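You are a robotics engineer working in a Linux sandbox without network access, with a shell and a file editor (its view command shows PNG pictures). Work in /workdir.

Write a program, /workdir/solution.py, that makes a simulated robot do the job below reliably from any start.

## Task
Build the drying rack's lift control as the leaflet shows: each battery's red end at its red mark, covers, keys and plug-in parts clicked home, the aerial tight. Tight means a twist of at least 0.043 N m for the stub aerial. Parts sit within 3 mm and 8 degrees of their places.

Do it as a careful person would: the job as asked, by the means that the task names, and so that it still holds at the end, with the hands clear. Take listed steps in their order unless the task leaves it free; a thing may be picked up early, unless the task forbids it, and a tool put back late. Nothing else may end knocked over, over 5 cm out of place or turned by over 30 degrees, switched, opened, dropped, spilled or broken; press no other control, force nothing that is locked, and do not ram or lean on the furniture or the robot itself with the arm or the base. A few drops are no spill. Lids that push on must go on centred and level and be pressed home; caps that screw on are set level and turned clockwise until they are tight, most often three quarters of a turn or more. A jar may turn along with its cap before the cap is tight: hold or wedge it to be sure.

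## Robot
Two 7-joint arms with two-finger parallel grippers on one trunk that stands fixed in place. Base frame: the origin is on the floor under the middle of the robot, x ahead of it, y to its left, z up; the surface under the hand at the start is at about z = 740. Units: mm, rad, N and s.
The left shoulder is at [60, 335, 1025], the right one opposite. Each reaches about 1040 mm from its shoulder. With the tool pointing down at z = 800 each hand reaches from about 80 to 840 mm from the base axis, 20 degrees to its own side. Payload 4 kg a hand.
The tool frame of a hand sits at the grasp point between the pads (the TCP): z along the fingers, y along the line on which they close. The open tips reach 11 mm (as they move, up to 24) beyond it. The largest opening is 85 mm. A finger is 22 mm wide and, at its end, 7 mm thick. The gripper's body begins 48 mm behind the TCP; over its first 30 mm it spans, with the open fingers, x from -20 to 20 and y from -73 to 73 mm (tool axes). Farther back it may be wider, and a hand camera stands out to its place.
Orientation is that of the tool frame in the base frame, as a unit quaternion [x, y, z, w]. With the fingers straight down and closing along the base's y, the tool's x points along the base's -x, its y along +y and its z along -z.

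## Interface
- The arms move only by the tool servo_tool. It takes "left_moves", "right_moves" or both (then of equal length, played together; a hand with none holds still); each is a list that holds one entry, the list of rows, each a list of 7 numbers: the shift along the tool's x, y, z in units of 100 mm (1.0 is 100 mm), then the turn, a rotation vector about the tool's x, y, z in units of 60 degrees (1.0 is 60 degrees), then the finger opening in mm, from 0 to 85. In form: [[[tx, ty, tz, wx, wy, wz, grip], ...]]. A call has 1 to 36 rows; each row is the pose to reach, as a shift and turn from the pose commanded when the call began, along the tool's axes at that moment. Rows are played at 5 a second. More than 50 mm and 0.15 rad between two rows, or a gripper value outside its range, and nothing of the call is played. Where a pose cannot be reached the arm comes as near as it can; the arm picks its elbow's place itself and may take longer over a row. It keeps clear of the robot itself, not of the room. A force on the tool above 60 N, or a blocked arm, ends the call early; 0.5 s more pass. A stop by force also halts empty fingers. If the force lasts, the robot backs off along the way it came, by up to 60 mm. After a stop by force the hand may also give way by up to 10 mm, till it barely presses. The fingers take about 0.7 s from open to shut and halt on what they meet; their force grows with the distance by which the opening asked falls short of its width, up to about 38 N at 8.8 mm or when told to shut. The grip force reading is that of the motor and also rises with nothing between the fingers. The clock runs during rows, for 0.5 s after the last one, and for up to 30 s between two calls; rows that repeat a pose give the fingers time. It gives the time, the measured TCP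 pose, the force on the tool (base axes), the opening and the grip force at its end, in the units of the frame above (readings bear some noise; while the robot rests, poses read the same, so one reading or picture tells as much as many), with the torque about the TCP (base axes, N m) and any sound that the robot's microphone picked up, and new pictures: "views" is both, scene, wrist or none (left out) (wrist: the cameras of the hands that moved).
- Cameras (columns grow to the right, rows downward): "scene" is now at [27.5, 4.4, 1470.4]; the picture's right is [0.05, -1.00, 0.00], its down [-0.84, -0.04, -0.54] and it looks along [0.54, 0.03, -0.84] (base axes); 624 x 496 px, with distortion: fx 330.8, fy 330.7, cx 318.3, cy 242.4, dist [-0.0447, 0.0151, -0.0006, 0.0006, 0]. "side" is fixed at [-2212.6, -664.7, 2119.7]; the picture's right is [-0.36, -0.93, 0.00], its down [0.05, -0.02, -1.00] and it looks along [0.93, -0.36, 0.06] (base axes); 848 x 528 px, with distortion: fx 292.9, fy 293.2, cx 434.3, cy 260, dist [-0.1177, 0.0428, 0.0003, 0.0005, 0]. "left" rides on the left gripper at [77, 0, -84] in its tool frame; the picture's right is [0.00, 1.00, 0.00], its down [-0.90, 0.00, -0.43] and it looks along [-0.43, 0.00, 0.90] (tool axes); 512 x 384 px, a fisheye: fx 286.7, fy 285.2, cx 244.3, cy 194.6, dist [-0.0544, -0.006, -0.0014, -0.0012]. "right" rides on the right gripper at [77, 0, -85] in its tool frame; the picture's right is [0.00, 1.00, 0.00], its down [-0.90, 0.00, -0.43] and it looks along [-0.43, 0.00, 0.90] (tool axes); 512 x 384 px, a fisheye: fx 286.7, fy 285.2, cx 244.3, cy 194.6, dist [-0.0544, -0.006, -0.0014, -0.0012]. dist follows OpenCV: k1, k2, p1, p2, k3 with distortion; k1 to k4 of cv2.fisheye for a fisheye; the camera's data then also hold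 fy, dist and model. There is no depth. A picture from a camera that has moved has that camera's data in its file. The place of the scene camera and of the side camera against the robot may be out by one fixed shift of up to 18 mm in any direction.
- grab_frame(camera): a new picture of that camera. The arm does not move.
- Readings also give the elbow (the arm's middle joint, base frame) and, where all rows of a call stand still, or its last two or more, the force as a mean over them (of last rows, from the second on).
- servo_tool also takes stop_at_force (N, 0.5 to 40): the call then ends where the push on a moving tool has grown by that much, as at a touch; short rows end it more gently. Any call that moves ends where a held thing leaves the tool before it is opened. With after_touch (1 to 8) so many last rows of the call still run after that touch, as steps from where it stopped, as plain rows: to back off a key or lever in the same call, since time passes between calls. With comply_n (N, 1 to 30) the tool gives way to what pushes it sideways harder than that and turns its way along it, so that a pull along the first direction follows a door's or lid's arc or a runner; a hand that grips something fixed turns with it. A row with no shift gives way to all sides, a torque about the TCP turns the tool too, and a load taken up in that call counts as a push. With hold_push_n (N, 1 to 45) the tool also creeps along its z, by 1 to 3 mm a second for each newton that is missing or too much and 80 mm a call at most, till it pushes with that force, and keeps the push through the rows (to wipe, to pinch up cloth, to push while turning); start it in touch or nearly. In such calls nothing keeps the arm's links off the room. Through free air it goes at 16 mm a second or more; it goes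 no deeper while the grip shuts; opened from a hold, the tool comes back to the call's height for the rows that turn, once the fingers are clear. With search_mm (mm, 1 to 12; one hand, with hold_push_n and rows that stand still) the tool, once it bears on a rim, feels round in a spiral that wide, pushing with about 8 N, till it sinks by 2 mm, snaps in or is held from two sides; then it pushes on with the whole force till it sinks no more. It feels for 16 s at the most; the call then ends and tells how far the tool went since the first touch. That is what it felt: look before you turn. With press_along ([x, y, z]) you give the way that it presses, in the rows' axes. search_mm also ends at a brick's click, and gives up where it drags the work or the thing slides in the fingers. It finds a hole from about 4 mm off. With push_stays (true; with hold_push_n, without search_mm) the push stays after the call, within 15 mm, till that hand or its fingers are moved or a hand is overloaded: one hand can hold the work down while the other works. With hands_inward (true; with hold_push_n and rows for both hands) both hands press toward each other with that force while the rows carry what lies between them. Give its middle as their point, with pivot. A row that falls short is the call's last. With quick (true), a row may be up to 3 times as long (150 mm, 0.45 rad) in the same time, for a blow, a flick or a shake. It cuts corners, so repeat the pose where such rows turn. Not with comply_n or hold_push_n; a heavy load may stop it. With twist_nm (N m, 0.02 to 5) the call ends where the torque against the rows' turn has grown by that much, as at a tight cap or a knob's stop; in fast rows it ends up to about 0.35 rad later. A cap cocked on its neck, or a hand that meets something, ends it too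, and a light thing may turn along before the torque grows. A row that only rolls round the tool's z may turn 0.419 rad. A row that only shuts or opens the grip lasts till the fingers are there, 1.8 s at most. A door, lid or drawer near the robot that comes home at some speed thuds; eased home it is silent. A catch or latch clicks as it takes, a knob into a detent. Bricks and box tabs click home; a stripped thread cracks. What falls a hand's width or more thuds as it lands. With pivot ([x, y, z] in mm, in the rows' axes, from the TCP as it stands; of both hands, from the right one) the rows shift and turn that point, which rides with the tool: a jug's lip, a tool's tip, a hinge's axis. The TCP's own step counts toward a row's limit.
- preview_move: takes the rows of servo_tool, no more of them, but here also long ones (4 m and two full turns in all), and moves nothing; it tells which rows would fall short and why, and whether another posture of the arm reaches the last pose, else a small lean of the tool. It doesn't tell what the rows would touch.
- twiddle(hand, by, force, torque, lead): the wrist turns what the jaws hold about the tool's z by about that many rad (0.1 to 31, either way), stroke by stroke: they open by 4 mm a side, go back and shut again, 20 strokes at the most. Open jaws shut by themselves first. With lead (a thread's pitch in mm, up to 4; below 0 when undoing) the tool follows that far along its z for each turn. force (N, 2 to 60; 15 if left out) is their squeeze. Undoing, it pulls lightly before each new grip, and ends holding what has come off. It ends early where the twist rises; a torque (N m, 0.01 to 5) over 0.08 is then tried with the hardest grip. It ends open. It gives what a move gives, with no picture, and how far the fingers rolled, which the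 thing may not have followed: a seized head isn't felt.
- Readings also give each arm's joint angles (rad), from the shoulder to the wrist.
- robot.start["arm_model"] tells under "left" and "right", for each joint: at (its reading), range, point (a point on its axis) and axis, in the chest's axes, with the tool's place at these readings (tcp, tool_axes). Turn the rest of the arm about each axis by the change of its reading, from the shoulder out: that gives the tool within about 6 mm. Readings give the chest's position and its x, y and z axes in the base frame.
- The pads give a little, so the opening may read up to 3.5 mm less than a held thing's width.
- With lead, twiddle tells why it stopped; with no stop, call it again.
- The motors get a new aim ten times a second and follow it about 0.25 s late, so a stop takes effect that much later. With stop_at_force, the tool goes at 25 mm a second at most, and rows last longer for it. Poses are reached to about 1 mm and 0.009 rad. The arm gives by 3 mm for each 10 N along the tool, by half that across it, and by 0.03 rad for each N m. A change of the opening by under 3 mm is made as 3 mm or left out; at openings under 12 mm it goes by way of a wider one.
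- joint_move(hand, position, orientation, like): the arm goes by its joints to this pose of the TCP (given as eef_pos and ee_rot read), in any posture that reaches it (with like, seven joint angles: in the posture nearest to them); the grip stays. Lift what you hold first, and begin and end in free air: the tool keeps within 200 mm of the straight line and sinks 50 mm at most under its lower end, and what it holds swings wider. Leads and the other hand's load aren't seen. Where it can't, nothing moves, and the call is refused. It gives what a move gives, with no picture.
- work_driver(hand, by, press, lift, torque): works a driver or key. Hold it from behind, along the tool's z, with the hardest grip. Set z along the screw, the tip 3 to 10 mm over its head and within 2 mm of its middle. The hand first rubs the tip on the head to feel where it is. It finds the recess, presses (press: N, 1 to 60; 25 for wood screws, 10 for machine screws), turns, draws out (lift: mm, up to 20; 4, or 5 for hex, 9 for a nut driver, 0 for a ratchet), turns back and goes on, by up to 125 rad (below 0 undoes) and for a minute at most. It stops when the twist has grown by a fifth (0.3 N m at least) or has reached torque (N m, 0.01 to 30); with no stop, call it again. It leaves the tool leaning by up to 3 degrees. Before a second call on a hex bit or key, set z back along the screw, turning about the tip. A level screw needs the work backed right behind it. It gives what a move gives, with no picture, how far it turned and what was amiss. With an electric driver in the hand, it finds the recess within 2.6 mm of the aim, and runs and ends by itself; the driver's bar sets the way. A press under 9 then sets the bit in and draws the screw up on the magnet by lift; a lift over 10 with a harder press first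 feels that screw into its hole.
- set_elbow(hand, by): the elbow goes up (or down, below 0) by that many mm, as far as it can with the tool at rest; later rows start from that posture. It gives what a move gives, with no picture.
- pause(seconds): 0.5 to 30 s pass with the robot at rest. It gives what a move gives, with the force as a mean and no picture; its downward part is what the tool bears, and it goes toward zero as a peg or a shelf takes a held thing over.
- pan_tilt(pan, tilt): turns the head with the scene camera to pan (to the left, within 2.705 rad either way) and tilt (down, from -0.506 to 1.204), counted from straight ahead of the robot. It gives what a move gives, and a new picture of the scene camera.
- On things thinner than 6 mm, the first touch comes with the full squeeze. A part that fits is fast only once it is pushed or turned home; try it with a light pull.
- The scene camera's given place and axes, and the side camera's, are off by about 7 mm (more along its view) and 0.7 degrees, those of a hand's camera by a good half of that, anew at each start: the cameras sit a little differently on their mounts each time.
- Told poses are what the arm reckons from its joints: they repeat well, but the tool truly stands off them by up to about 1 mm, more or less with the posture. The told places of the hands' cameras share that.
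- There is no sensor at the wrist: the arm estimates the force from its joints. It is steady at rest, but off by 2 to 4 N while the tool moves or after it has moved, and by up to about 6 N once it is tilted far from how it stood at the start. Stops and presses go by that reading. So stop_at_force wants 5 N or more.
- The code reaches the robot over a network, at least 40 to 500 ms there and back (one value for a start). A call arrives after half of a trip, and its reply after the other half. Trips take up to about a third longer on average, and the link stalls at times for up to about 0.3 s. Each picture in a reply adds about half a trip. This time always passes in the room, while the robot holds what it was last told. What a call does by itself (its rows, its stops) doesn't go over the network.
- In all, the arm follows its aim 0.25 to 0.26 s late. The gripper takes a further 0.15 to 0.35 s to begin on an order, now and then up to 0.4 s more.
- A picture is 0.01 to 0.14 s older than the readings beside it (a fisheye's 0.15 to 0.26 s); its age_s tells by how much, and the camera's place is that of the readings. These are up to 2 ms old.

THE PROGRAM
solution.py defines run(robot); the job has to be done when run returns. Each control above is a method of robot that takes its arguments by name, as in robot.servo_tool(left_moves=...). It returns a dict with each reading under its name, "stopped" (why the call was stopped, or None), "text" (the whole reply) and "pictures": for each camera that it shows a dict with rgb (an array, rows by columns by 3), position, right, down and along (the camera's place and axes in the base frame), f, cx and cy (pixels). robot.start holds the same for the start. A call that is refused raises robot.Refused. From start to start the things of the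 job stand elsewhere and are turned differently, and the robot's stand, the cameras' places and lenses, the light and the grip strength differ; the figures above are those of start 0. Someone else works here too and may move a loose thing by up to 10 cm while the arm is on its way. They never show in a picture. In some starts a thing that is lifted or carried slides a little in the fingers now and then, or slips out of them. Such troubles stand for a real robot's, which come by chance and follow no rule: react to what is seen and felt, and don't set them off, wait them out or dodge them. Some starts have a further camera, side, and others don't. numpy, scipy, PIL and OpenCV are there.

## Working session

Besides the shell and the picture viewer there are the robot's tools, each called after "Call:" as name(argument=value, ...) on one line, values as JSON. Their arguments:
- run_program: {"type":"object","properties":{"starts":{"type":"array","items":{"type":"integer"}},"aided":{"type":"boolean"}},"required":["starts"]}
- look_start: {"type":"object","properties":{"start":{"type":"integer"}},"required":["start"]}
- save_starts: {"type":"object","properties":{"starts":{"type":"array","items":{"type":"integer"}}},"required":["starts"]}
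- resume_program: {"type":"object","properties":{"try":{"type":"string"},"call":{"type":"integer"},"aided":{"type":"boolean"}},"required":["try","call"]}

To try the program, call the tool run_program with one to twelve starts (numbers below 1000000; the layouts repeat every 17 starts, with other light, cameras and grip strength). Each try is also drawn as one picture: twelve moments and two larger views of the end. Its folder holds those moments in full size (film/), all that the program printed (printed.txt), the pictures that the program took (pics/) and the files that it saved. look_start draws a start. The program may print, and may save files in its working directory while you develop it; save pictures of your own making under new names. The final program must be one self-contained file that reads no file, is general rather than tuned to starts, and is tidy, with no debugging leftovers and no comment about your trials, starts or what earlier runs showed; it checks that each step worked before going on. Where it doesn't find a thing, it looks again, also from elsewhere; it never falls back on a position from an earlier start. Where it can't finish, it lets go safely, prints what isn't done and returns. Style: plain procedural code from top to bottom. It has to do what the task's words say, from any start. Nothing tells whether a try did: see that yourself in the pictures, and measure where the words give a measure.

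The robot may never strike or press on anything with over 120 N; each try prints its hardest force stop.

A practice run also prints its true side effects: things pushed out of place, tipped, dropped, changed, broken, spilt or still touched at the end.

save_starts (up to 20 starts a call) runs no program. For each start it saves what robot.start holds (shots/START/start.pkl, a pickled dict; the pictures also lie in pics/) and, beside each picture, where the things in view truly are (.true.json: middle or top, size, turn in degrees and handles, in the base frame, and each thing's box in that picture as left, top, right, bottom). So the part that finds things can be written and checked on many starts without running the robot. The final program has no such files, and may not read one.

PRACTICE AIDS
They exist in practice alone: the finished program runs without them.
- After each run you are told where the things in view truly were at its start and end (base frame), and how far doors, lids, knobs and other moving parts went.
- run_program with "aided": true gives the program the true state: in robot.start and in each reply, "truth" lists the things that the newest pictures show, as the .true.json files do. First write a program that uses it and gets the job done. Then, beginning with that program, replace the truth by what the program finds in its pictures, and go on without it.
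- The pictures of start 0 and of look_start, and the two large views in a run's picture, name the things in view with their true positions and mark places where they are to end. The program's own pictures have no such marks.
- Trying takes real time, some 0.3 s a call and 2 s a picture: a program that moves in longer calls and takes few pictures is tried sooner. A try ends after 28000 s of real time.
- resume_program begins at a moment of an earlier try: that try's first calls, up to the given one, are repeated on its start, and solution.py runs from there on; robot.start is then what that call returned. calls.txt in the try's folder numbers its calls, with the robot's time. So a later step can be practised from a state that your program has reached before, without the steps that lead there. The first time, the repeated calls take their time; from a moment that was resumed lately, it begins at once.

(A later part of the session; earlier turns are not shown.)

View /tmp/m0.png

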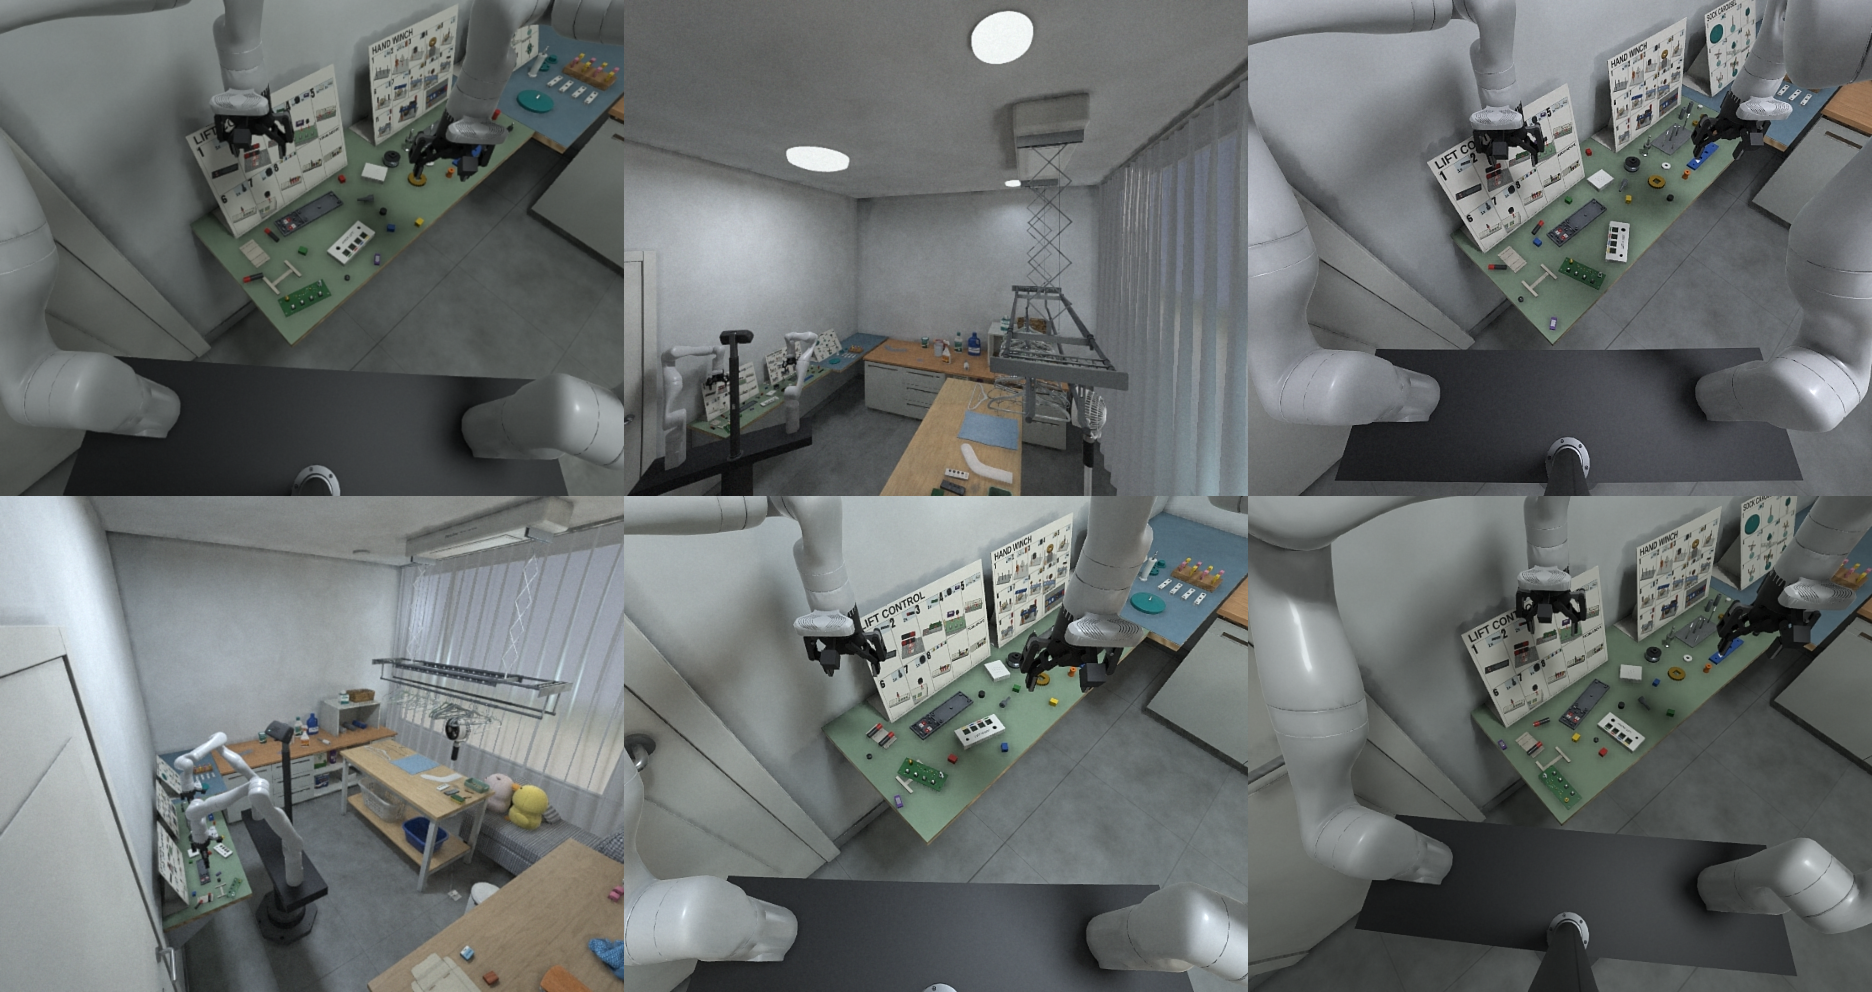

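View /tmp/m1.png

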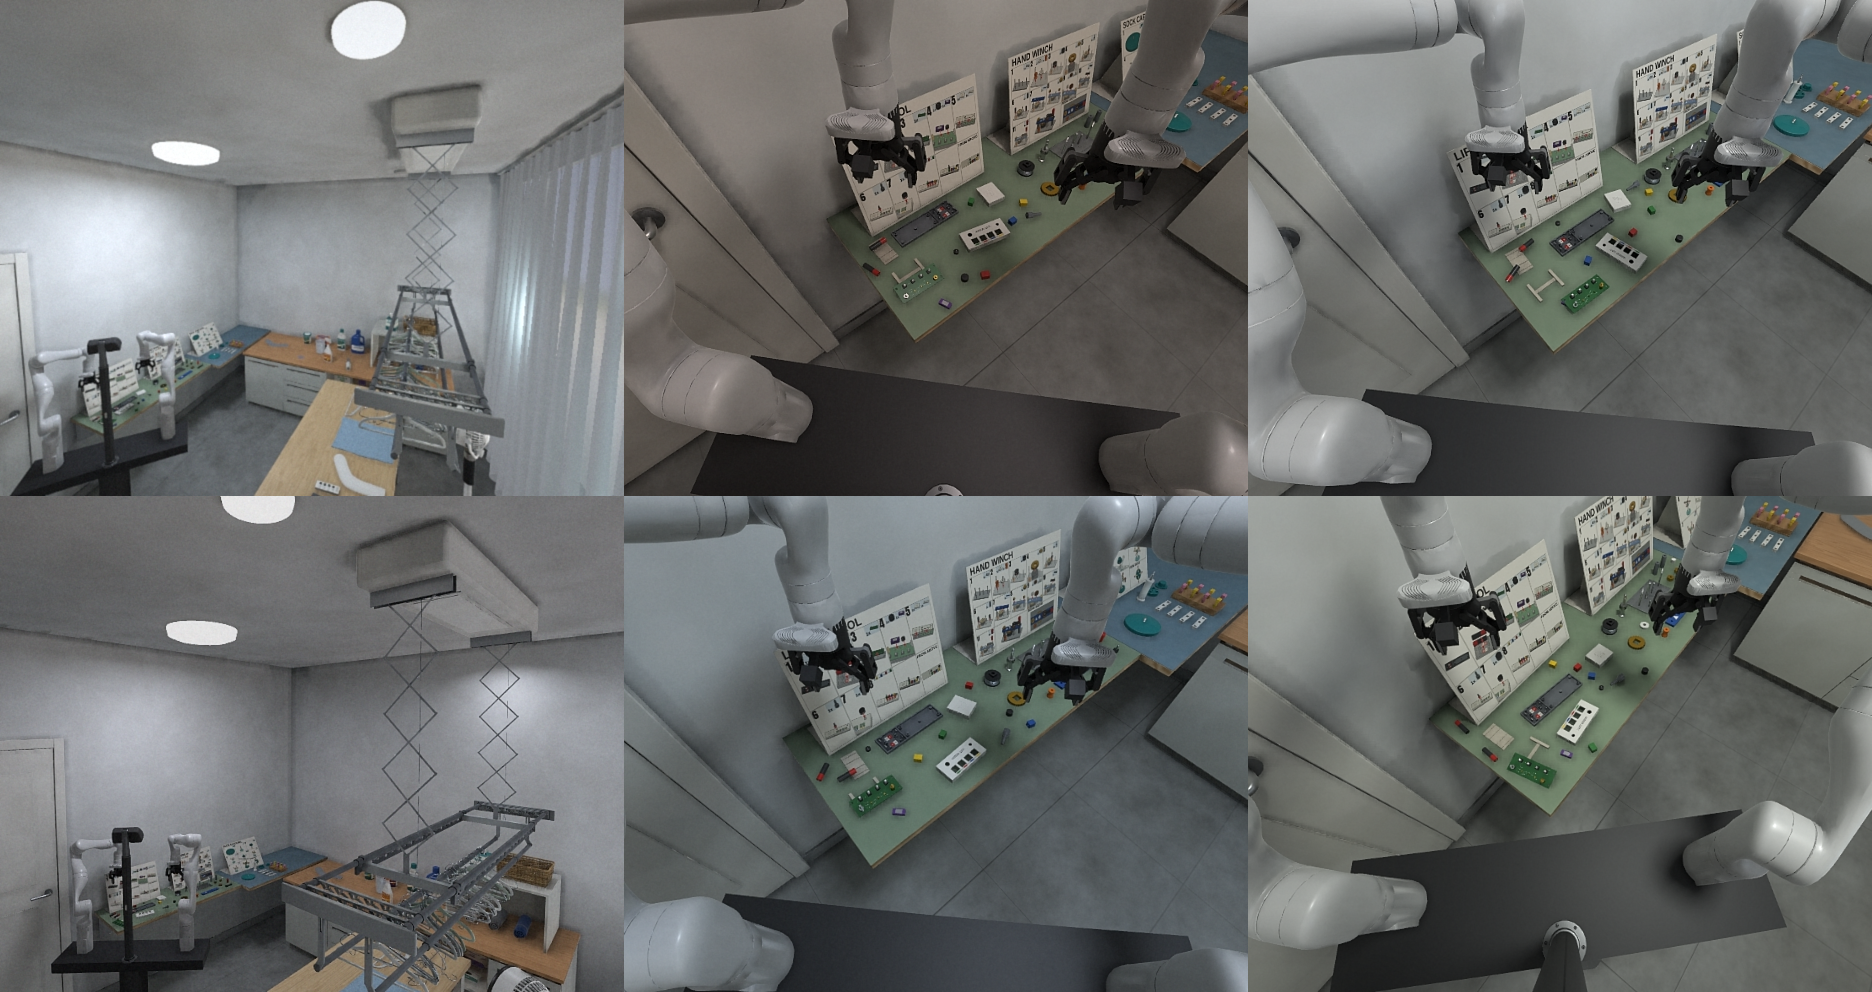

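View /tmp/m2.png

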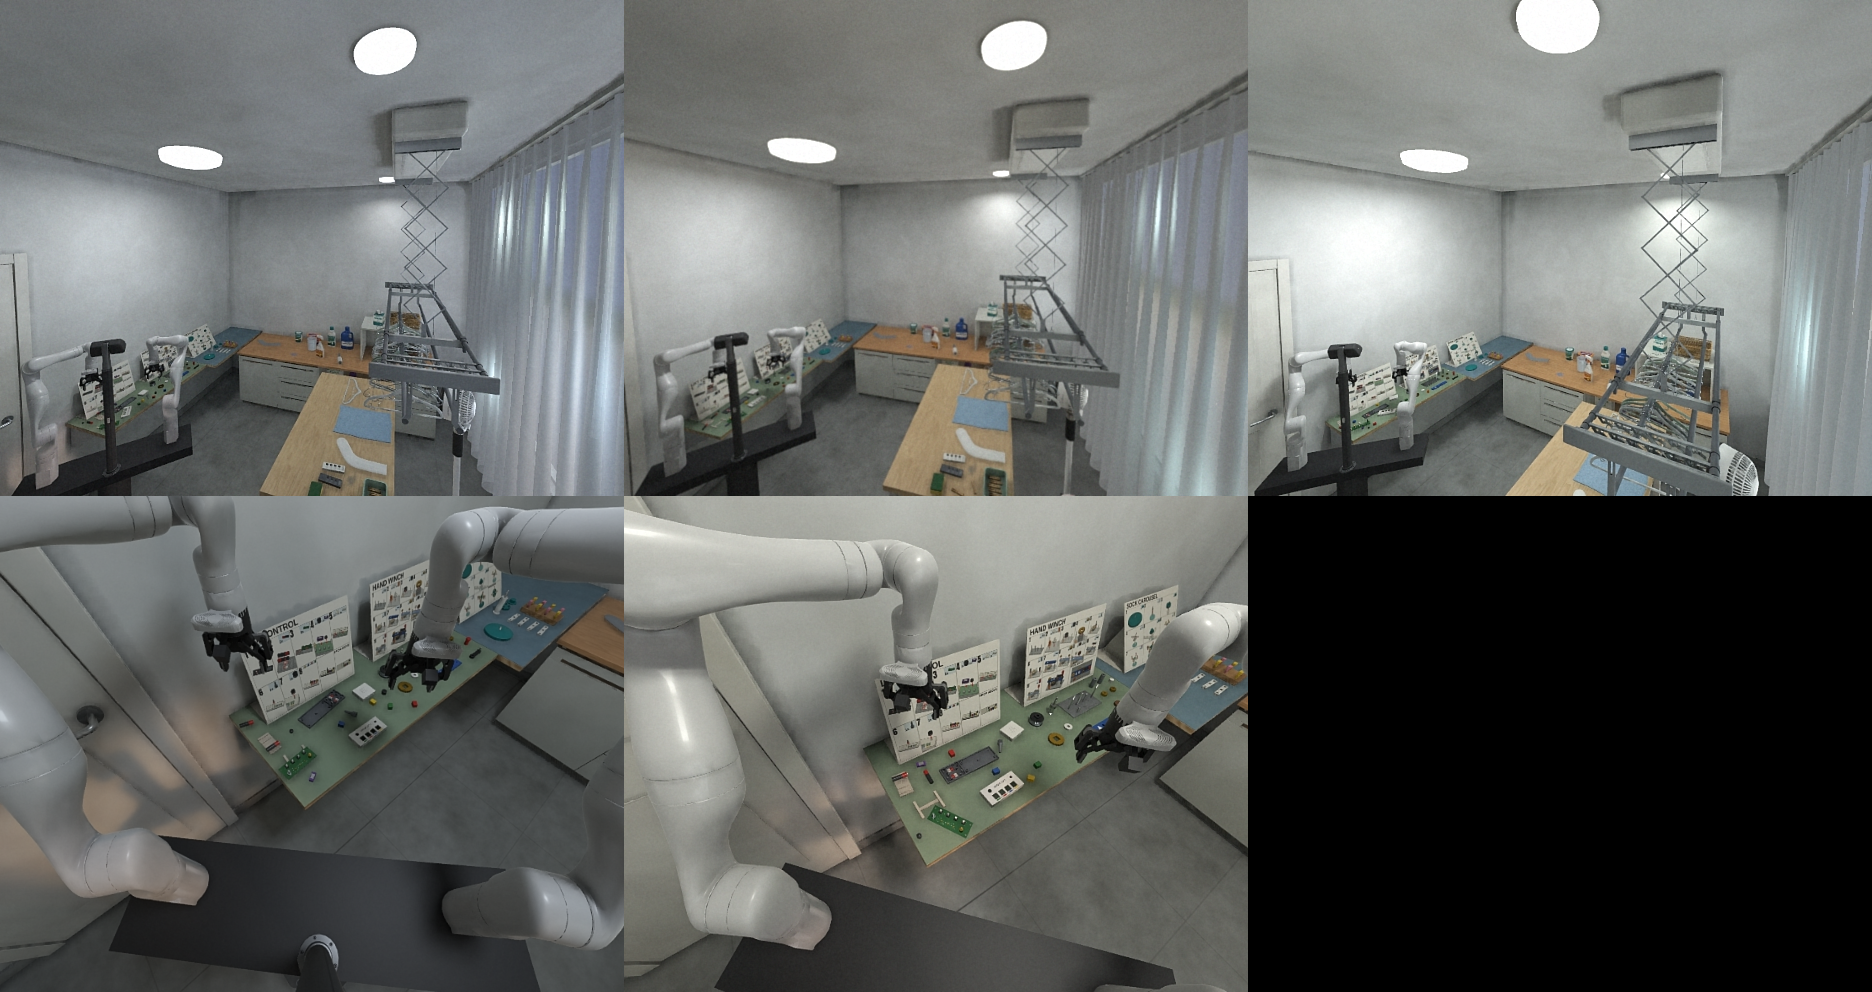

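```bash
cd /workdir; python3 -c "
import json,pickle
for i in range(17):
    T={}
    for c in ['scene','left','right']:
        for t in json.load(open(f'shots/{i}/pics/000_{c}.true.json'))['things']:
            T[(t['name'],tuple(t['centre']))]=t
    d=pickle.load(open(f'shots/{i}/start.pkl','rb'))
    print('S',i,d['left_eef_pos'],d['right_eef_pos'],d.get('head pan, tilt'),d['chest position'], d['pictures']['left']['f'],d['pictures']['left']['rgb'].shape)
    print('  ', '; '.join(f\"{T[k]['name'].replace('control ','').replace(' key cap','')} {int(T[k]['centre'][0])},{int(T[k]['centre'][1])},{int(T[k]['centre'][2])} y{int(T[k]['yaw'])} t{T[k]['tilt']}\" for k in sorted(T) if any(w in T[k]['name'] for w in ['shell','leaflet','board','battery','plate','aerial'])))
"

```

```text
S 0 [522.7, 149.7, 1019.7] [495.9, -221.8, 1004.6] [0.054, 1.002] [0.2, 0.0, 1024.9] 286.7 (384, 512, 3)
   battery 371,180,747 y112 t135; battery 501,151,747 y48 t0; battery cover 743,-134,749 y75 t0; battery rest 444,189,743 y-45 t0; circuit board 327,49,753 y-59 t0; back shell 583,55,748 y-52 t0; face plate 486,-63,749 y-39 t0; leaflet 678,140,887 y-45 t0; stub aerial 642,-104,748 y97 t99
S 1 [494.6, 225.7, 979.0] [560.7, -298.9, 988.9] None [0.1, -0.2, 1024.7] 286.7 (384, 512, 3)
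   battery 337,222,747 y38 t0; battery 470,192,747 y-147 t0; battery cover 667,-123,749 y-36 t0; battery rest 408,225,743 y-45 t0; circuit board 281,107,753 y-151 t0; back shell 527,60,748 y-45 t0; face plate 527,-127,749 y-56 t0; leaflet 642,176,887 y-45 t0; stub aerial 650,-19,748 y46 t99
S 2 [529.5, 120.2, 992.6] [542.1, -350.2, 1001.5] [0.009, 1.026] [0.0, 0.1, 1024.6] 286.7 (384, 512, 3)
   battery 381,192,747 y88 t0; battery 513,86,747 y-31 t0; battery cover 700,-112,749 y-49 t0; battery rest 408,154,743 y-45 t0; circuit board 365,-42,753 y-118 t0; back shell 535,-33,748 y-47 t0; face plate 459,-147,749 y170 t0; leaflet 618,131,887 y-45 t0; stub aerial 677,-185,748 y107 t99
S 3 [492.6, 227.9, 1006.2] [500.9, -212.2, 1041.5] None [0.1, 0.0, 1024.9] 286.7 (384, 512, 3)
   battery 513,228,751 y-101 t0; battery 570,246,751 y-143 t16; battery cover 548,-156,749 y96 t0; battery rest 535,223,743 y-101 t0; board rest 445,210,744 y-90 t0; circuit board 376,228,758 y52 t14; back shell 515,20,748 y-90 t0; face plate 376,-86,749 y-67 t0; stub aerial 499,-234,748 y-27 t99
S 4 [510.0, 188.4, 1014.8] [417.5, -192.4, 1077.3] [0.019, 0.955] [-0.0, 0.1, 1024.9] 286.7 (384, 512, 3)
   battery 523,158,751 y-37 t0; battery 550,193,751 y-37 t0; battery cover 795,-163,749 y-156 t0; battery rest 537,175,743 y-37 t0; board rest 414,74,744 y-45 t0; circuit board 418,55,760 y-115 t5; back shell 616,8,748 y-46 t0; face plate 555,-97,749 y119 t0; stub aerial 667,-180,748 y-80 t99
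S 5 [536.6, 81.2, 1031.3] [451.3, -304.3, 1080.1] [0.091, 1.068] [-0.0, 0.1, 1024.9] 286.7 (384, 512, 3)
   battery 378,130,751 y-41 t0; battery 469,122,747 y118 t0; battery cover 681,-147,749 y86 t0; battery rest 393,147,743 y-41 t0; circuit board 272,48,758 y46 t5; back shell 552,-4,748 y-31 t0; face plate 451,-112,749 y-129 t0; leaflet 636,120,887 y-45 t0; stub aerial 561,-188,748 y-142 t99
S 6 [483.4, 249.8, 993.3] [435.2, -147.3, 1078.9] None [-0.0, 0.1, 1024.8] 286.7 (384, 512, 3)
   battery 454,218,751 y-46 t0; battery 518,181,747 y118 t0; battery cover 706,-51,749 y114 t0; battery rest 470,234,743 y-46 t0; circuit board 400,132,758 y63 t5; back shell 598,60,748 y-45 t0; face plate 503,36,749 y-44 t0; leaflet 710,178,887 y-46 t0; stub aerial 655,-123,748 y35 t99
S 7 [427.2, 169.0, 1064.7] [419.0, -189.4, 1071.2] [0.117, 0.962] [0.1, -0.0, 1024.8] 286.7 (384, 512, 3)
   battery 412,246,747 y-117 t0; battery 490,248,751 y-42 t0; battery cover 715,-45,749 y-142 t0; battery rest 475,231,743 y-42 t0; board rest 414,145,744 y-45 t0; circuit board 388,116,759 y133 t15; back shell 584,133,748 y136 t0; face plate 560,-37,749 y-57 t0; stub aerial 654,-177,748 y-110 t99
S 8 [517.5, 165.8, 1020.2] [503.4, -205.9, 1034.6] [0.091, 0.935] [0.0, -0.3, 1024.8] 286.7 (384, 512, 3)
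   battery 473,199,750 y154 t11; battery 567,178,749 y145 t45; battery cover 759,-74,749 y27 t0; battery rest 518,191,743 y-50 t0; circuit board 435,4,759 y135 t5; back shell 633,25,748 y-45 t0; face plate 565,-83,749 y57 t0; leaflet 726,165,887 y-46 t0; stub aerial 829,-124,748 y130 t99
S 9 [549.4, 302.4, 993.0] [429.7, -163.7, 1056.3] None [0.2, -0.1, 1024.7] 286.7 (384, 512, 3)
   battery 496,306,751 y-27 t0; battery 516,346,751 y-27 t0; battery cover 795,67,749 y-136 t0; battery rest 506,326,743 y-27 t0; circuit board 385,233,759 y-115 t6; back shell 633,166,748 y-45 t0; face plate 518,102,749 y119 t0; leaflet 749,282,887 y-45 t0; stub aerial 635,-18,748 y110 t99
S 10 [489.0, 237.4, 1030.0] [517.6, -165.3, 1009.2] [0.08, 0.922] [-0.3, -0.0, 1024.7] 286.7 (384, 512, 3)
   battery 459,279,750 y-52 t7; battery 463,344,747 y172 t0; battery cover 714,5,749 y67 t0; battery rest 495,270,743 y-48 t0; circuit board 411,196,761 y134 t0; back shell 627,145,748 y-43 t0; face plate 532,-4,749 y-40 t0; leaflet 710,243,887 y-44 t0; stub aerial 616,-118,748 y-153 t99
S 11 [447.6, 104.7, 1077.3] [531.0, -333.7, 989.3] [-0.136, 1.087] [0.1, -0.1, 1024.9] 286.7 (384, 512, 3)
   battery 390,141,747 y-139 t0; battery 485,218,747 y39 t0; battery cover 687,-204,749 y131 t0; circuit board 328,37,759 y57 t16; back shell 547,-41,748 y-51 t0; face plate 457,-103,749 y141 t0; leaflet 678,70,887 y-45 t0; stub aerial 586,-240,748 y118 t99
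S 12 [418.5, 189.3, 1080.7] [501.7, -208.1, 1020.3] None [0.1, -0.1, 1025.0] 286.7 (384, 512, 3)
   battery 530,245,747 y-130 t0; battery 641,202,747 y110 t163; battery cover 782,-87,749 y-35 t0; battery rest 573,187,743 y-47 t0; board rest 451,138,744 y-45 t0; circuit board 428,102,760 y91 t7; back shell 672,44,748 y-39 t0; face plate 538,7,749 y180 t0; stub aerial 696,-131,748 y148 t99
S 13 [432.7, 157.4, 1064.6] [498.3, -217.1, 1025.2] None [0.1, -0.1, 1024.9] 286.7 (384, 512, 3)
   battery 382,262,747 y-19 t0; battery 490,228,747 y-31 t0; battery cover 683,-11,749 y-134 t0; board rest 378,180,744 y-45 t0; circuit board 374,67,758 y-60 t4; back shell 562,95,748 y-45 t0; face plate 510,-55,749 y-50 t0; leaflet 678,211,887 y-45 t0; stub aerial 640,-124,748 y-148 t99
S 14 [502.3, 208.7, 1026.1] [502.6, -206.4, 1018.6] None [-0.1, 0.0, 1025.0] 286.7 (384, 512, 3)
   battery 383,210,747 y61 t0; battery 471,210,750 y140 t22; battery cover 728,-74,749 y-73 t0; battery rest 468,248,743 y-55 t0; circuit board 371,72,762 y-64 t2; back shell 562,25,748 y-45 t0; face plate 507,-78,749 y90 t0; leaflet 708,119,887 y-44 t0; stub aerial 596,-195,748 y-142 t99
S 15 [493.3, 228.1, 1060.3] [513.6, -177.2, 1017.8] [0.096, 0.967] [0.1, -0.1, 1024.8] 286.7 (384, 512, 3)
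   battery 476,198,751 y-43 t0; battery 561,308,747 y-60 t0; battery cover 754,-101,749 y-45 t0; battery rest 491,214,743 y-43 t0; board rest 445,111,744 y-50 t0; circuit board 422,108,761 y140 t0; back shell 662,51,748 y144 t0; face plate 564,-114,749 y-45 t0; stub aerial 645,-53,748 y108 t99
S 16 [507.4, 193.4, 1025.8] [486.4, -242.4, 994.0] [0.229, 0.873] [0.2, -0.1, 1024.8] 286.7 (384, 512, 3)
   battery 479,258,751 y-50 t0; battery 504,172,747 y41 t0; battery cover 763,-70,749 y-34 t0; battery rest 462,243,743 y-50 t0; circuit board 379,74,753 y76 t0; back shell 584,54,748 y-47 t0; face plate 516,-59,749 y-42 t0; leaflet 717,171,887 y-46 t0; stub aerial 681,-37,748 y-173 t99
```

Call:
look_start(start=3)

```text
clock: 0.0
left_eef_pos: [492.6, 227.9, 1006.2]
left_ee_rot: [0.0, 1.0, 0.0, 0.0]
left_contact_force: [0.0, 0.0, 0.0]
left_moment: [0.0, 0.0, 0.0]
left_grip_width: 85.3
left_finger_force: 0.0
left_joint angles: [-0.183, 0.428, -0.613, 1.531, 0.253, 1.262, 2.677]
left_elbow: [226.9, 368.0, 1408.9]
right_eef_pos: [500.9, -212.2, 1041.5]
right_ee_rot: [0.001, 1.0, 0.001, 0.001]
right_contact_force: [0.0, 0.0, 0.0]
right_moment: [0.0, 0.0, 0.0]
right_grip_width: 85.3
right_finger_force: 0.1
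right_joint angles: [-0.368, 0.572, -1.084, 1.401, 0.503, 1.461, 2.44]
right_elbow: [265.0, -419.0, 1382.0]
chest position: [0.1, 0.0, 1024.9]
chest axes: [[1.0, 0.0004, 0.0], [-0.0004, 1.0, 0.0], [0.0, 0.0, 1.0]]
pictures: runs/002_start3/pics/000_scene.png, runs/002_start3/pics/000_right.png, runs/002_start3/pics/000_left.png, runs/002_start3/pics/000_side.png
```

```bash
cd /workdir; python3 -c "
import cv2,numpy as np
a=[cv2.resize(cv2.imread(p),None,fx=1.8,fy=1.8,interpolation=cv2.INTER_CUBIC) for p in ['shots/3/pics/000_left.png','shots/3/pics/000_right.png']]
cv2.imwrite('/tmp/a.png',np.hstack(a))"; grep -A17 'start 3$' /tmp/all.txt | grep leaf; cat shots/3/pics/000_left.true.json | tr '}' '\n' | grep leaf
```

```text
(no output)
```

View /tmp/a.png

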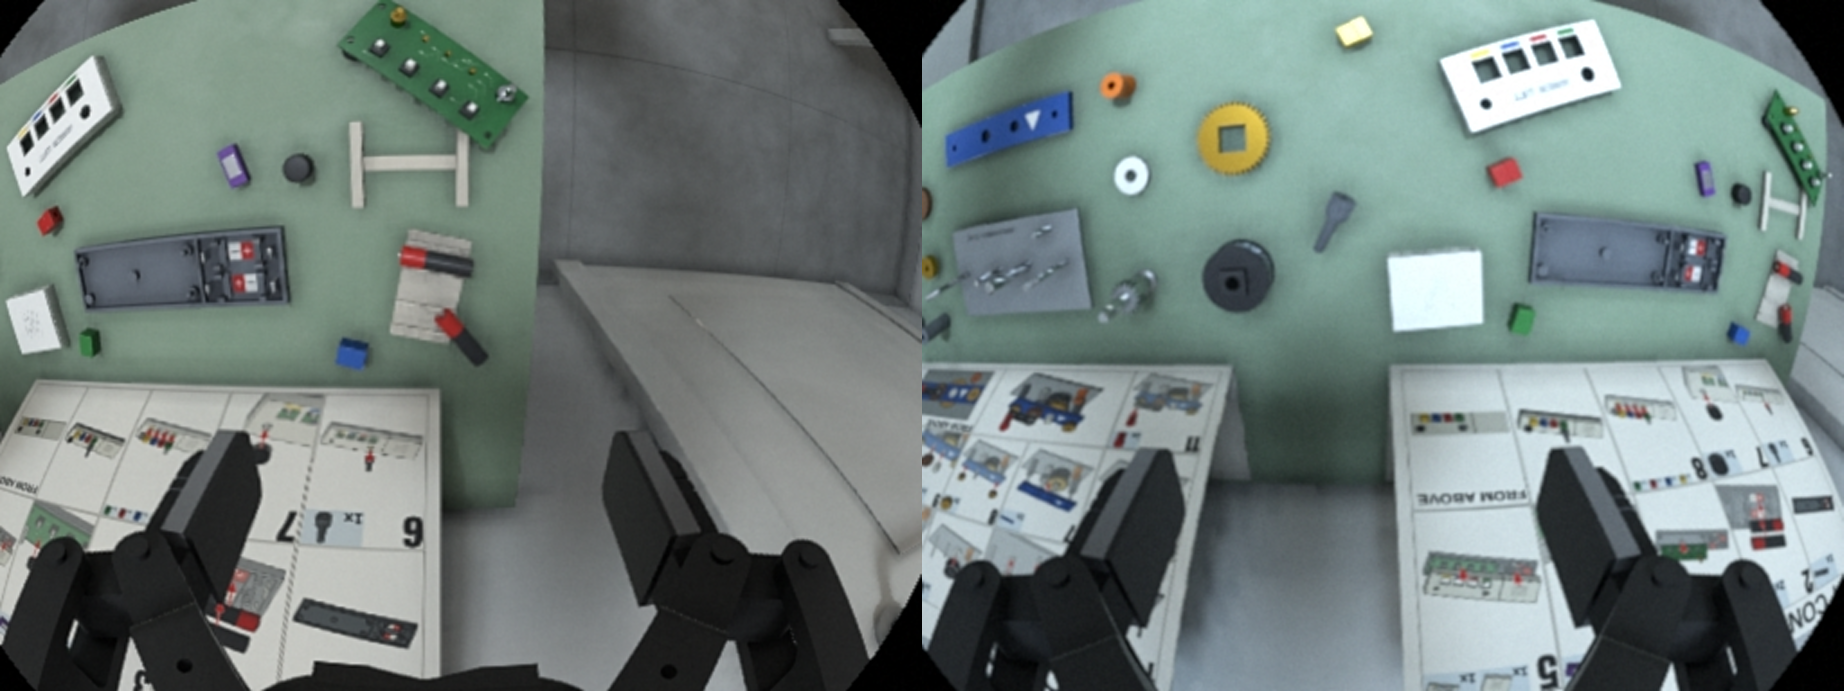

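```bash
mkdir -p /workdir/dev; cd /workdir; cat > dev/lib0.py <<'EOF'
import numpy as np, pickle, json
from scipy.spatial.transform import Rotation as Rot
import cv2

class S: pass
def rz(a): return Rot.from_euler('z',a,degrees=True).as_matrix()
def ry(a): return Rot.from_euler('y',a,degrees=True).as_matrix()
def rx(a): return Rot.from_euler('x',a,degrees=True).as_matrix()
DOWN=np.diag([-1.,1,-1])
def init(robot):
    S.robot=robot; S.last=robot.start; S.n=0
    S.cmd={h:pose(h) for h in ('left','right')}
    S.grip={h:85. for h in ('left','right')}
def pose(h):
    return np.array(S.last[h+'_eef_pos'],float), Rot.from_quat(S.last[h+'_ee_rot']).as_matrix()
def rows_for(h,way,step=40.,turn=0.13):
    p0,R0=S.cmd[h]; rows=[]; p,R=p0,R0
    for (q,Q,g) in way:
        q=np.array(q,float)
        rv=Rot.from_matrix(R.T@Q).as_rotvec()
        n=max(1,int(np.ceil(max(np.linalg.norm(q-p)/step,np.linalg.norm(rv)/turn))))
        for i in range(1,n+1):
            rows.append((p+(q-p)*i/n,R@Rot.from_rotvec(rv*i/n).as_matrix(),g))
        p,R=q,Q
    return rows
def play(h,rows,views='none',**kw):
    while rows:
        part,rows=rows[:36],rows[36:]
        p0,R0=S.cmd[h]
        rr=[list(R0.T@(p-p0)/100)+list(Rot.from_matrix(R0.T@R).as_rotvec()/(np.pi/3))+[float(g)] for p,R,g in part]
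        r=S.robot.servo_tool(**{h+'_moves':[[[float(x) for x in w] for w in rr]]},views='none' if rows else views,**kw)
        S.last=r; S.grip[h]=part[-1][2]
        S.cmd[h]=part[-1][:2]
        if r['stopped']:
            S.cmd[h]=pose(h); print('stopped',r['stopped']); break
    return r
def go(h,p,R,g=None,step=40.,turn=0.13,views='none',**kw):
    return play(h,rows_for(h,[(p,R,S.grip[h] if g is None else g)],step,turn),views,**kw)
def snap(h,name):
    r=S.robot.grab_frame(camera=h)
    pic=r['pictures'][h]
    pickle.dump(dict(pic=pic,pose=pose(h),truth=r.get('truth'),grip=S.last[h+'_grip_width']),open(name+'.pkl','wb'))
    return r
CAM=np.array([77,0,-84.]); ALONG=np.array([-0.4285,0,0.9036])
def lookat(h,pt,R,d):
    return np.array(pt)-R@ALONG*d-R@CAM
EOF
cat dev/lib0.py > solution.py; cat >> solution.py <<'EOF'
def run(robot):
    init(robot)
    print(robot.start.get('truth'))
    h='left'
    # leaflet at start 0
    c=np.array([678,140,887.]); Y=rz(45)
    R=Y@ry(-42)@DOWN
    up=Y@np.array([np.sin(np.radians(22)),0,np.cos(np.radians(22))]); side=Y@np.array([0,1.,0])
    p,_=pose(h)
    go(h,[430,60,1080],R)
    r=go(h,lookat(h,c,R,330),R); r=snap(h,'all'); print(r['text']); print(r.keys()); print(r.get('truth'))
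    k=0
    for v in (70,-55):
        for u in ((160,80,0,-80,-160) if v>0 else (-160,-80,0,80,160)):
            r=go(h,lookat(h,c+up*v+side*u,R,160),R)
            print(k,S.cmd[h][0],pose(h)[0],r['clock'])
            snap(h,'leaf%d'%k); k+=1
EOF
```

```text
(no output)
```

Call:
run_program(starts=[0], aided=true)

```text
start 0: the program ran to its end; ended at 24 s after 23 calls; force stops 0; side effects: none; picture: runs/003_start0/film.png
truly, at the start (base frame, mm): control back shell middle [583.0, 55.0, 748.0], turned -52.0 degrees; battery middle [371.0, 180.0, 747.0], turned 112.0 degrees; battery middle [501.0, 151.0, 747.0], turned 48.0 degrees; circuit board middle [327.0, 49.0, 753.0], turned -59.0 degrees; radio module middle [442.0, -130.0, 745.0], turned -6.0 degrees; buzzer middle [385.0, -53.0, 745.0], turned 7.0 degrees; control face plate middle [486.0, -63.0, 749.0], turned -39.0 degrees; battery cover middle [743.0, -134.0, 749.0], turned 75.0 degrees; dimmer wheel middle [598.0, -154.0, 747.0], turned 104.0 degrees; stub aerial middle [642.0, -104.0, 748.0], turned 97.0 degrees; green key cap middle [455.0, 63.0, 748.0], turned 70.0 degrees; red key cap middle [715.0, -35.0, 748.0], turned 31.0 degrees; blue key cap middle [541.0, -172.0, 748.0], turned -97.0 degrees; yellow key cap middle [564.0, -251.0, 748.0], turned -38.0 degrees; control leaflet middle [678.0, 140.0, 887.0], turned -45.0 degrees; battery rest middle [444.0, 189.0, 743.0], turned -45.0 degrees
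truly, at the end (base frame, mm): control back shell middle [583.0, 55.0, 748.0], turned -52.0 degrees; battery middle [371.0, 180.0, 747.0], turned 112.0 degrees; battery middle [501.0, 151.0, 747.0], turned 48.0 degrees; circuit board middle [327.0, 49.0, 753.0], turned -59.0 degrees; radio module middle [442.0, -130.0, 745.0], turned -6.0 degrees; buzzer middle [385.0, -53.0, 745.0], turned 7.0 degrees; control face plate middle [486.0, -63.0, 749.0], turned -39.0 degrees; battery cover middle [743.0, -134.0, 749.0], turned 75.0 degrees; dimmer wheel middle [598.0, -154.0, 747.0], turned 104.0 degrees; stub aerial middle [642.0, -104.0, 748.0], turned 97.0 degrees; green key cap middle [455.0, 63.0, 748.0], turned 70.0 degrees; red key cap middle [715.0, -35.0, 748.0], turned 31.0 degrees; blue key cap middle [541.0, -172.0, 748.0], turned -97.0 degrees; yellow key cap middle [564.0, -251.0, 748.0], turned -38.0 degrees; battery rest middle [444.0, 189.0, 743.0], turned -45.0 degrees; control leaflet middle [678.0, 140.0, 887.0], turned -45.0 degrees
 [122.0, 49.0, 26.0], 'yaw': -59.0, 'tilt': 0, 'foot_top_z': [740.0, 766.0]}, {'name': 'radio module', 'centre': [442.0, -130.0, 745.0], 'size': [30.0, 14.0, 10.0], 'yaw': -6.0, 'tilt': 0, 'foot_top_z': [740.0, 749.0]}, {'name': 'buzzer', 'centre': [385.0, -53.0, 745.0], 'size': [14.0, 14.0, 10.0], 'yaw': 7.0, 'tilt': 0, 'foot_top_z': [740.0, 750.0]}, {'name': 'control face plate', 'centre': [486.0, -63.0, 749.0], 'size': [130.0, 58.0, 18.0], 'yaw': -39.0, 'tilt': 0, 'foot_top_z': [740.0, 757.0]}, {'name': 'battery cover', 'centre': [743.0, -134.0, 749.0], 'size': [69.0, 58.0, 18.0], 'yaw': 75.0, 'tilt': 0, 'foot_top_z': [740.0, 757.0]}, {'name': 'dimmer wheel', 'centre': [598.0, -154.0, 747.0], 'size': [20.0, 20.0, 15.0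], 'yaw': 104.0, 'tilt': 0, 'foot_top_z': [740.0, 755.0]}, {'name': 'stub aerial', 'centre': [642.0, -104.0, 748.0], 'size': [19.0, 19.0, 48.0], 'yaw': 97.0, 'tilt': 99, 'foot_top_z': [734.0, 761.0]}, {'name': 'green key cap', 'centre': [455.0, 63.0, 748.0], 'size': [16.0, 16.0, 21.0], 'yaw': 70.0, 'tilt': 90, 'foot_top_z': [740.0, 756.0]}, {'name': 'red key cap', 'centre': [715.0, -35.0, 748.0], 'size': [16.0, 16.0, 21.0], 'yaw': 31.0, 'tilt': 90, 'foot_top_z': [740.0, 756.0]}, {'name': 'blue key cap', 'centre': [541.0, -172.0, 748.0], 'size': [16.0, 16.0, 21.0], 'yaw': -97.0, 'tilt': 90, 'foot_top_z': [740.0, 756.0]}, {'name': 'yellow key cap', 'centre': [564.0, -251.0, 748.0], 'size': [16.0, 16.0, 21.0], 'yaw': -38.0, 'tilt': 90, 'foot_top_z': [740.0, 756.0]}, {'name': 'control leaflet', 'centre': [678.0, 140.0, 887.0], 'size': [420.0, 126.0, 293.0], 'yaw': -45.0, 'tilt': 0, 'foot_top_z': [740.0, 1033.0]}, {'name': 'board rest', 'centre': [378.0, 109.0, 744.0], 'size': [78.0, 60.0, 8.0], 'yaw': -44.0, 'tilt': 0, 'foot_top_z': [740.0, 748.0]}]
0 [ 559.17872985  247.45289983 1002.56707309] [ 560.1  246.5 1002.5] 7.3
1 [ 615.74727234  190.88435733 1002.56707309] [ 615.9  191.5 1002.4] 9.5
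2 [ 672.31581484  134.31581484 1002.56707309] [ 671.7  134.4 1002.2] 10.9
3 [ 728.88435733   77.74727234 1002.56707309] [ 728.4   77.6 1002. ] 12.6
4 [ 785.45289983   21.17872985 1002.56707309] [ 763.7   42.4 1003.3] 15.1
5 [752.34204202 -11.93212796 886.66909126] [731.5   9.6 887.2] 17.1
6 [695.77349952  44.63641453 886.66909126] [675.2  66.  886.2] 18.8
7 [639.20495703 101.20495703 886.66909126] [618.6 120.8 885.9] 21.0
8 [582.63641453 157.77349952 886.66909126] [561.9 179.  886.1] 22.5
9 [526.06787204 214.34204202 886.66909126] [505.7 235.6 885.9] 23.9
```

```bash
cd /workdir; ls runs/003_start0 runs/003_start0/pics; cat runs/003_start0/calls.txt | cut -c1-200 | head -8; grep -v "^\[{" runs/003_start0/printed.txt | cut -c1-600 | head -40
cat > dev/und.py <<'EOF'
import cv2,numpy as np,pickle
def und(pic,f=450,W=900,H=640,rot=True):
    K=np.array([[pic['f'],0,pic['cx']],[0,pic['fy'],pic['cy']],[0,0,1]])
    N=np.array([[f,0,W/2],[0,f,H/2],[0,0,1.]])
    m=cv2.fisheye.initUndistortRectifyMap(K,np.array(pic['dist']),np.eye(3),N,(W,H),cv2.CV_32FC1)
    im=cv2.remap(pic['rgb'][...,::-1],m[0],m[1],cv2.INTER_CUBIC)
    return im[::-1,::-1].copy() if rot else im
EOF
python3 -c "
import sys; sys.path.insert(0,'dev')
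from und import *
L=lambda n: pickle.load(open('runs/003_start0/'+n+'.pkl','rb'))['pic']
cv2.imwrite('/tmp/a.png',und(L('all'),900,1400,1000))
"
```

```text
runs/003_start0:
all.pkl
calls.txt
film
film.png
leaf0.pkl
leaf1.pkl
leaf2.pkl
leaf3.pkl
leaf4.pkl
leaf5.pkl
leaf6.pkl
leaf7.pkl
leaf8.pkl
leaf9.pkl
pics
printed.txt
solution.py

runs/003_start0/pics:
000_left.json
000_left.png
000_right.json
000_right.png
000_scene.json
000_scene.png
000_side.json
000_side.png
003_left.json
003_left.png
006_left.json
006_left.png
008_left.json
008_left.png
010_left.json
010_left.png
013_left.json
013_left.png
015_left.json
015_left.png
017_left.json
017_left.png
020_left.json
020_left.png
022_left.json
022_left.png
024_left.json
024_left.png
027_left.json
027_left.png
1 2.6 s servo_tool
2 4.1 s servo_tool
3 4.3 s grab_frame
4 7.3 s servo_tool
5 7.5 s grab_frame
6 9.5 s servo_tool
7 9.7 s grab_frame
8 10.9 s servo_tool
taken
dict_keys(['stopped', 'text', 'taken', 'truth', 'pictures'])
0 [ 559.17872985  247.45289983 1002.56707309] [ 560.1  246.5 1002.5] 7.3
1 [ 615.74727234  190.88435733 1002.56707309] [ 615.9  191.5 1002.4] 9.5
2 [ 672.31581484  134.31581484 1002.56707309] [ 671.7  134.4 1002.2] 10.9
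3 [ 728.88435733   77.74727234 1002.56707309] [ 728.4   77.6 1002. ] 12.6
4 [ 785.45289983   21.17872985 1002.56707309] [ 763.7   42.4 1003.3] 15.1
5 [752.34204202 -11.93212796 886.66909126] [731.5   9.6 887.2] 17.1
6 [695.77349952  44.63641453 886.66909126] [675.2  66.  886.2] 18.8
7 [639.20495703 101.20495703 886.66909126] [618.6 120.8 885.9] 21.0
8 [582.63641453 157.77349952 886.66909126] [561.9 179.  886.1] 22.5
9 [526.06787204 214.34204202 886.66909126] [505.7 235.6 885.9] 23.9
```

View /tmp/a.png

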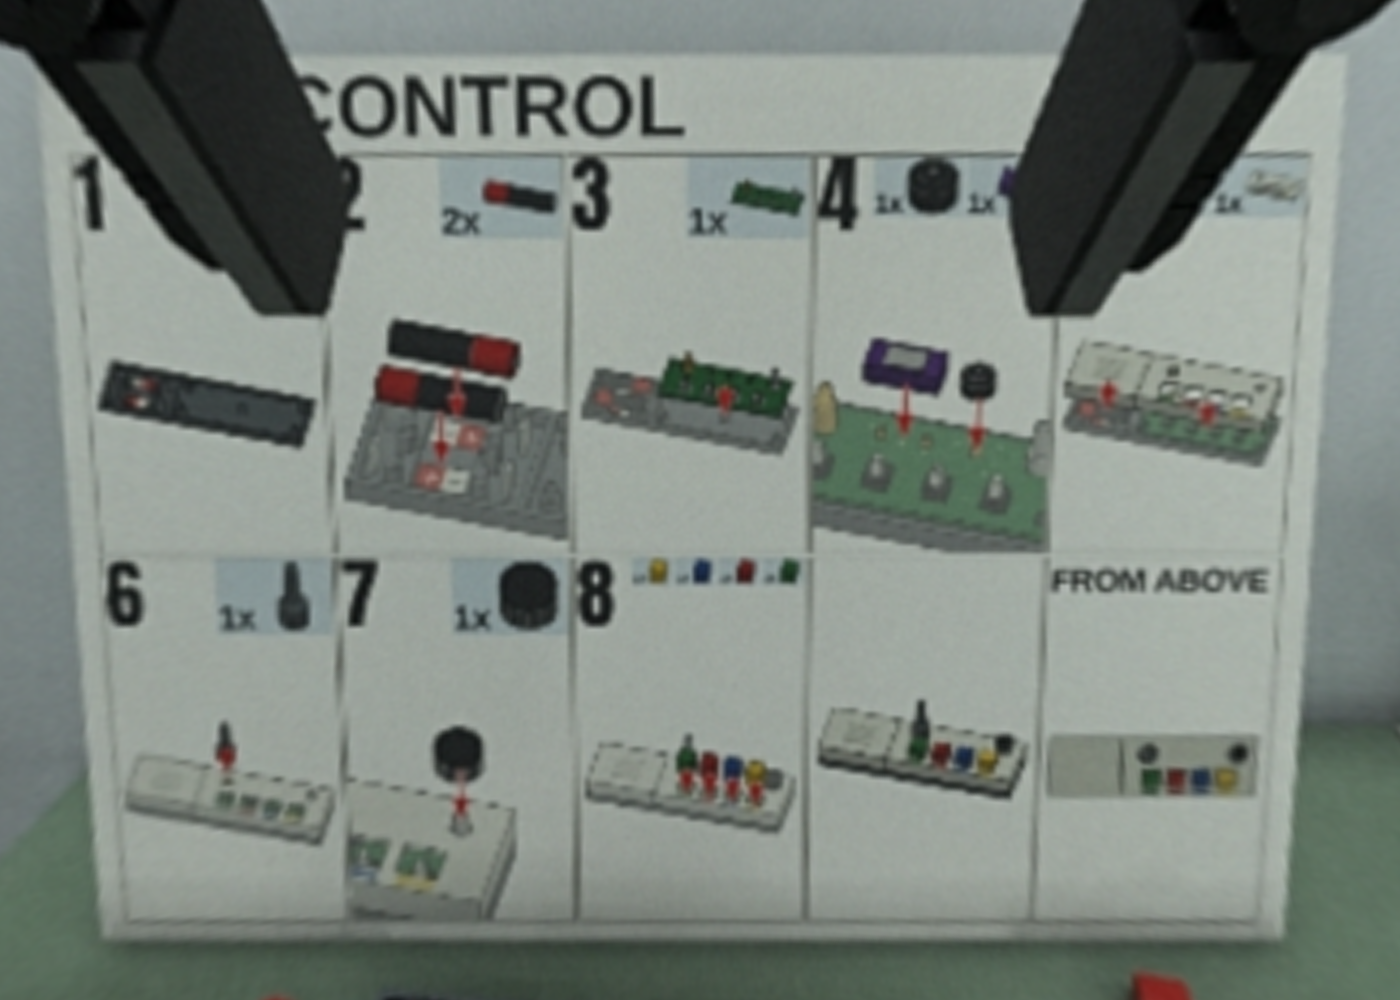

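```bash
cd /workdir; python3 -c "
import sys; sys.path.insert(0,'dev')
from und import *
L=lambda n: pickle.load(open('runs/003_start0/'+n+'.pkl','rb'))['pic']
a=[und(L('leaf%d'%k),700,460,560) for k in (0,1,2,3,9,8,7,6)]
cv2.imwrite('/tmp/a.png',np.vstack([np.hstack(a[:4]),np.hstack(a[4:])]))
a=[und(L('leaf%d'%k),700,800,560) for k in (4,5)]
cv2.imwrite('/tmp/b.png',np.hstack(a))
"
```

```text
(no output)
```

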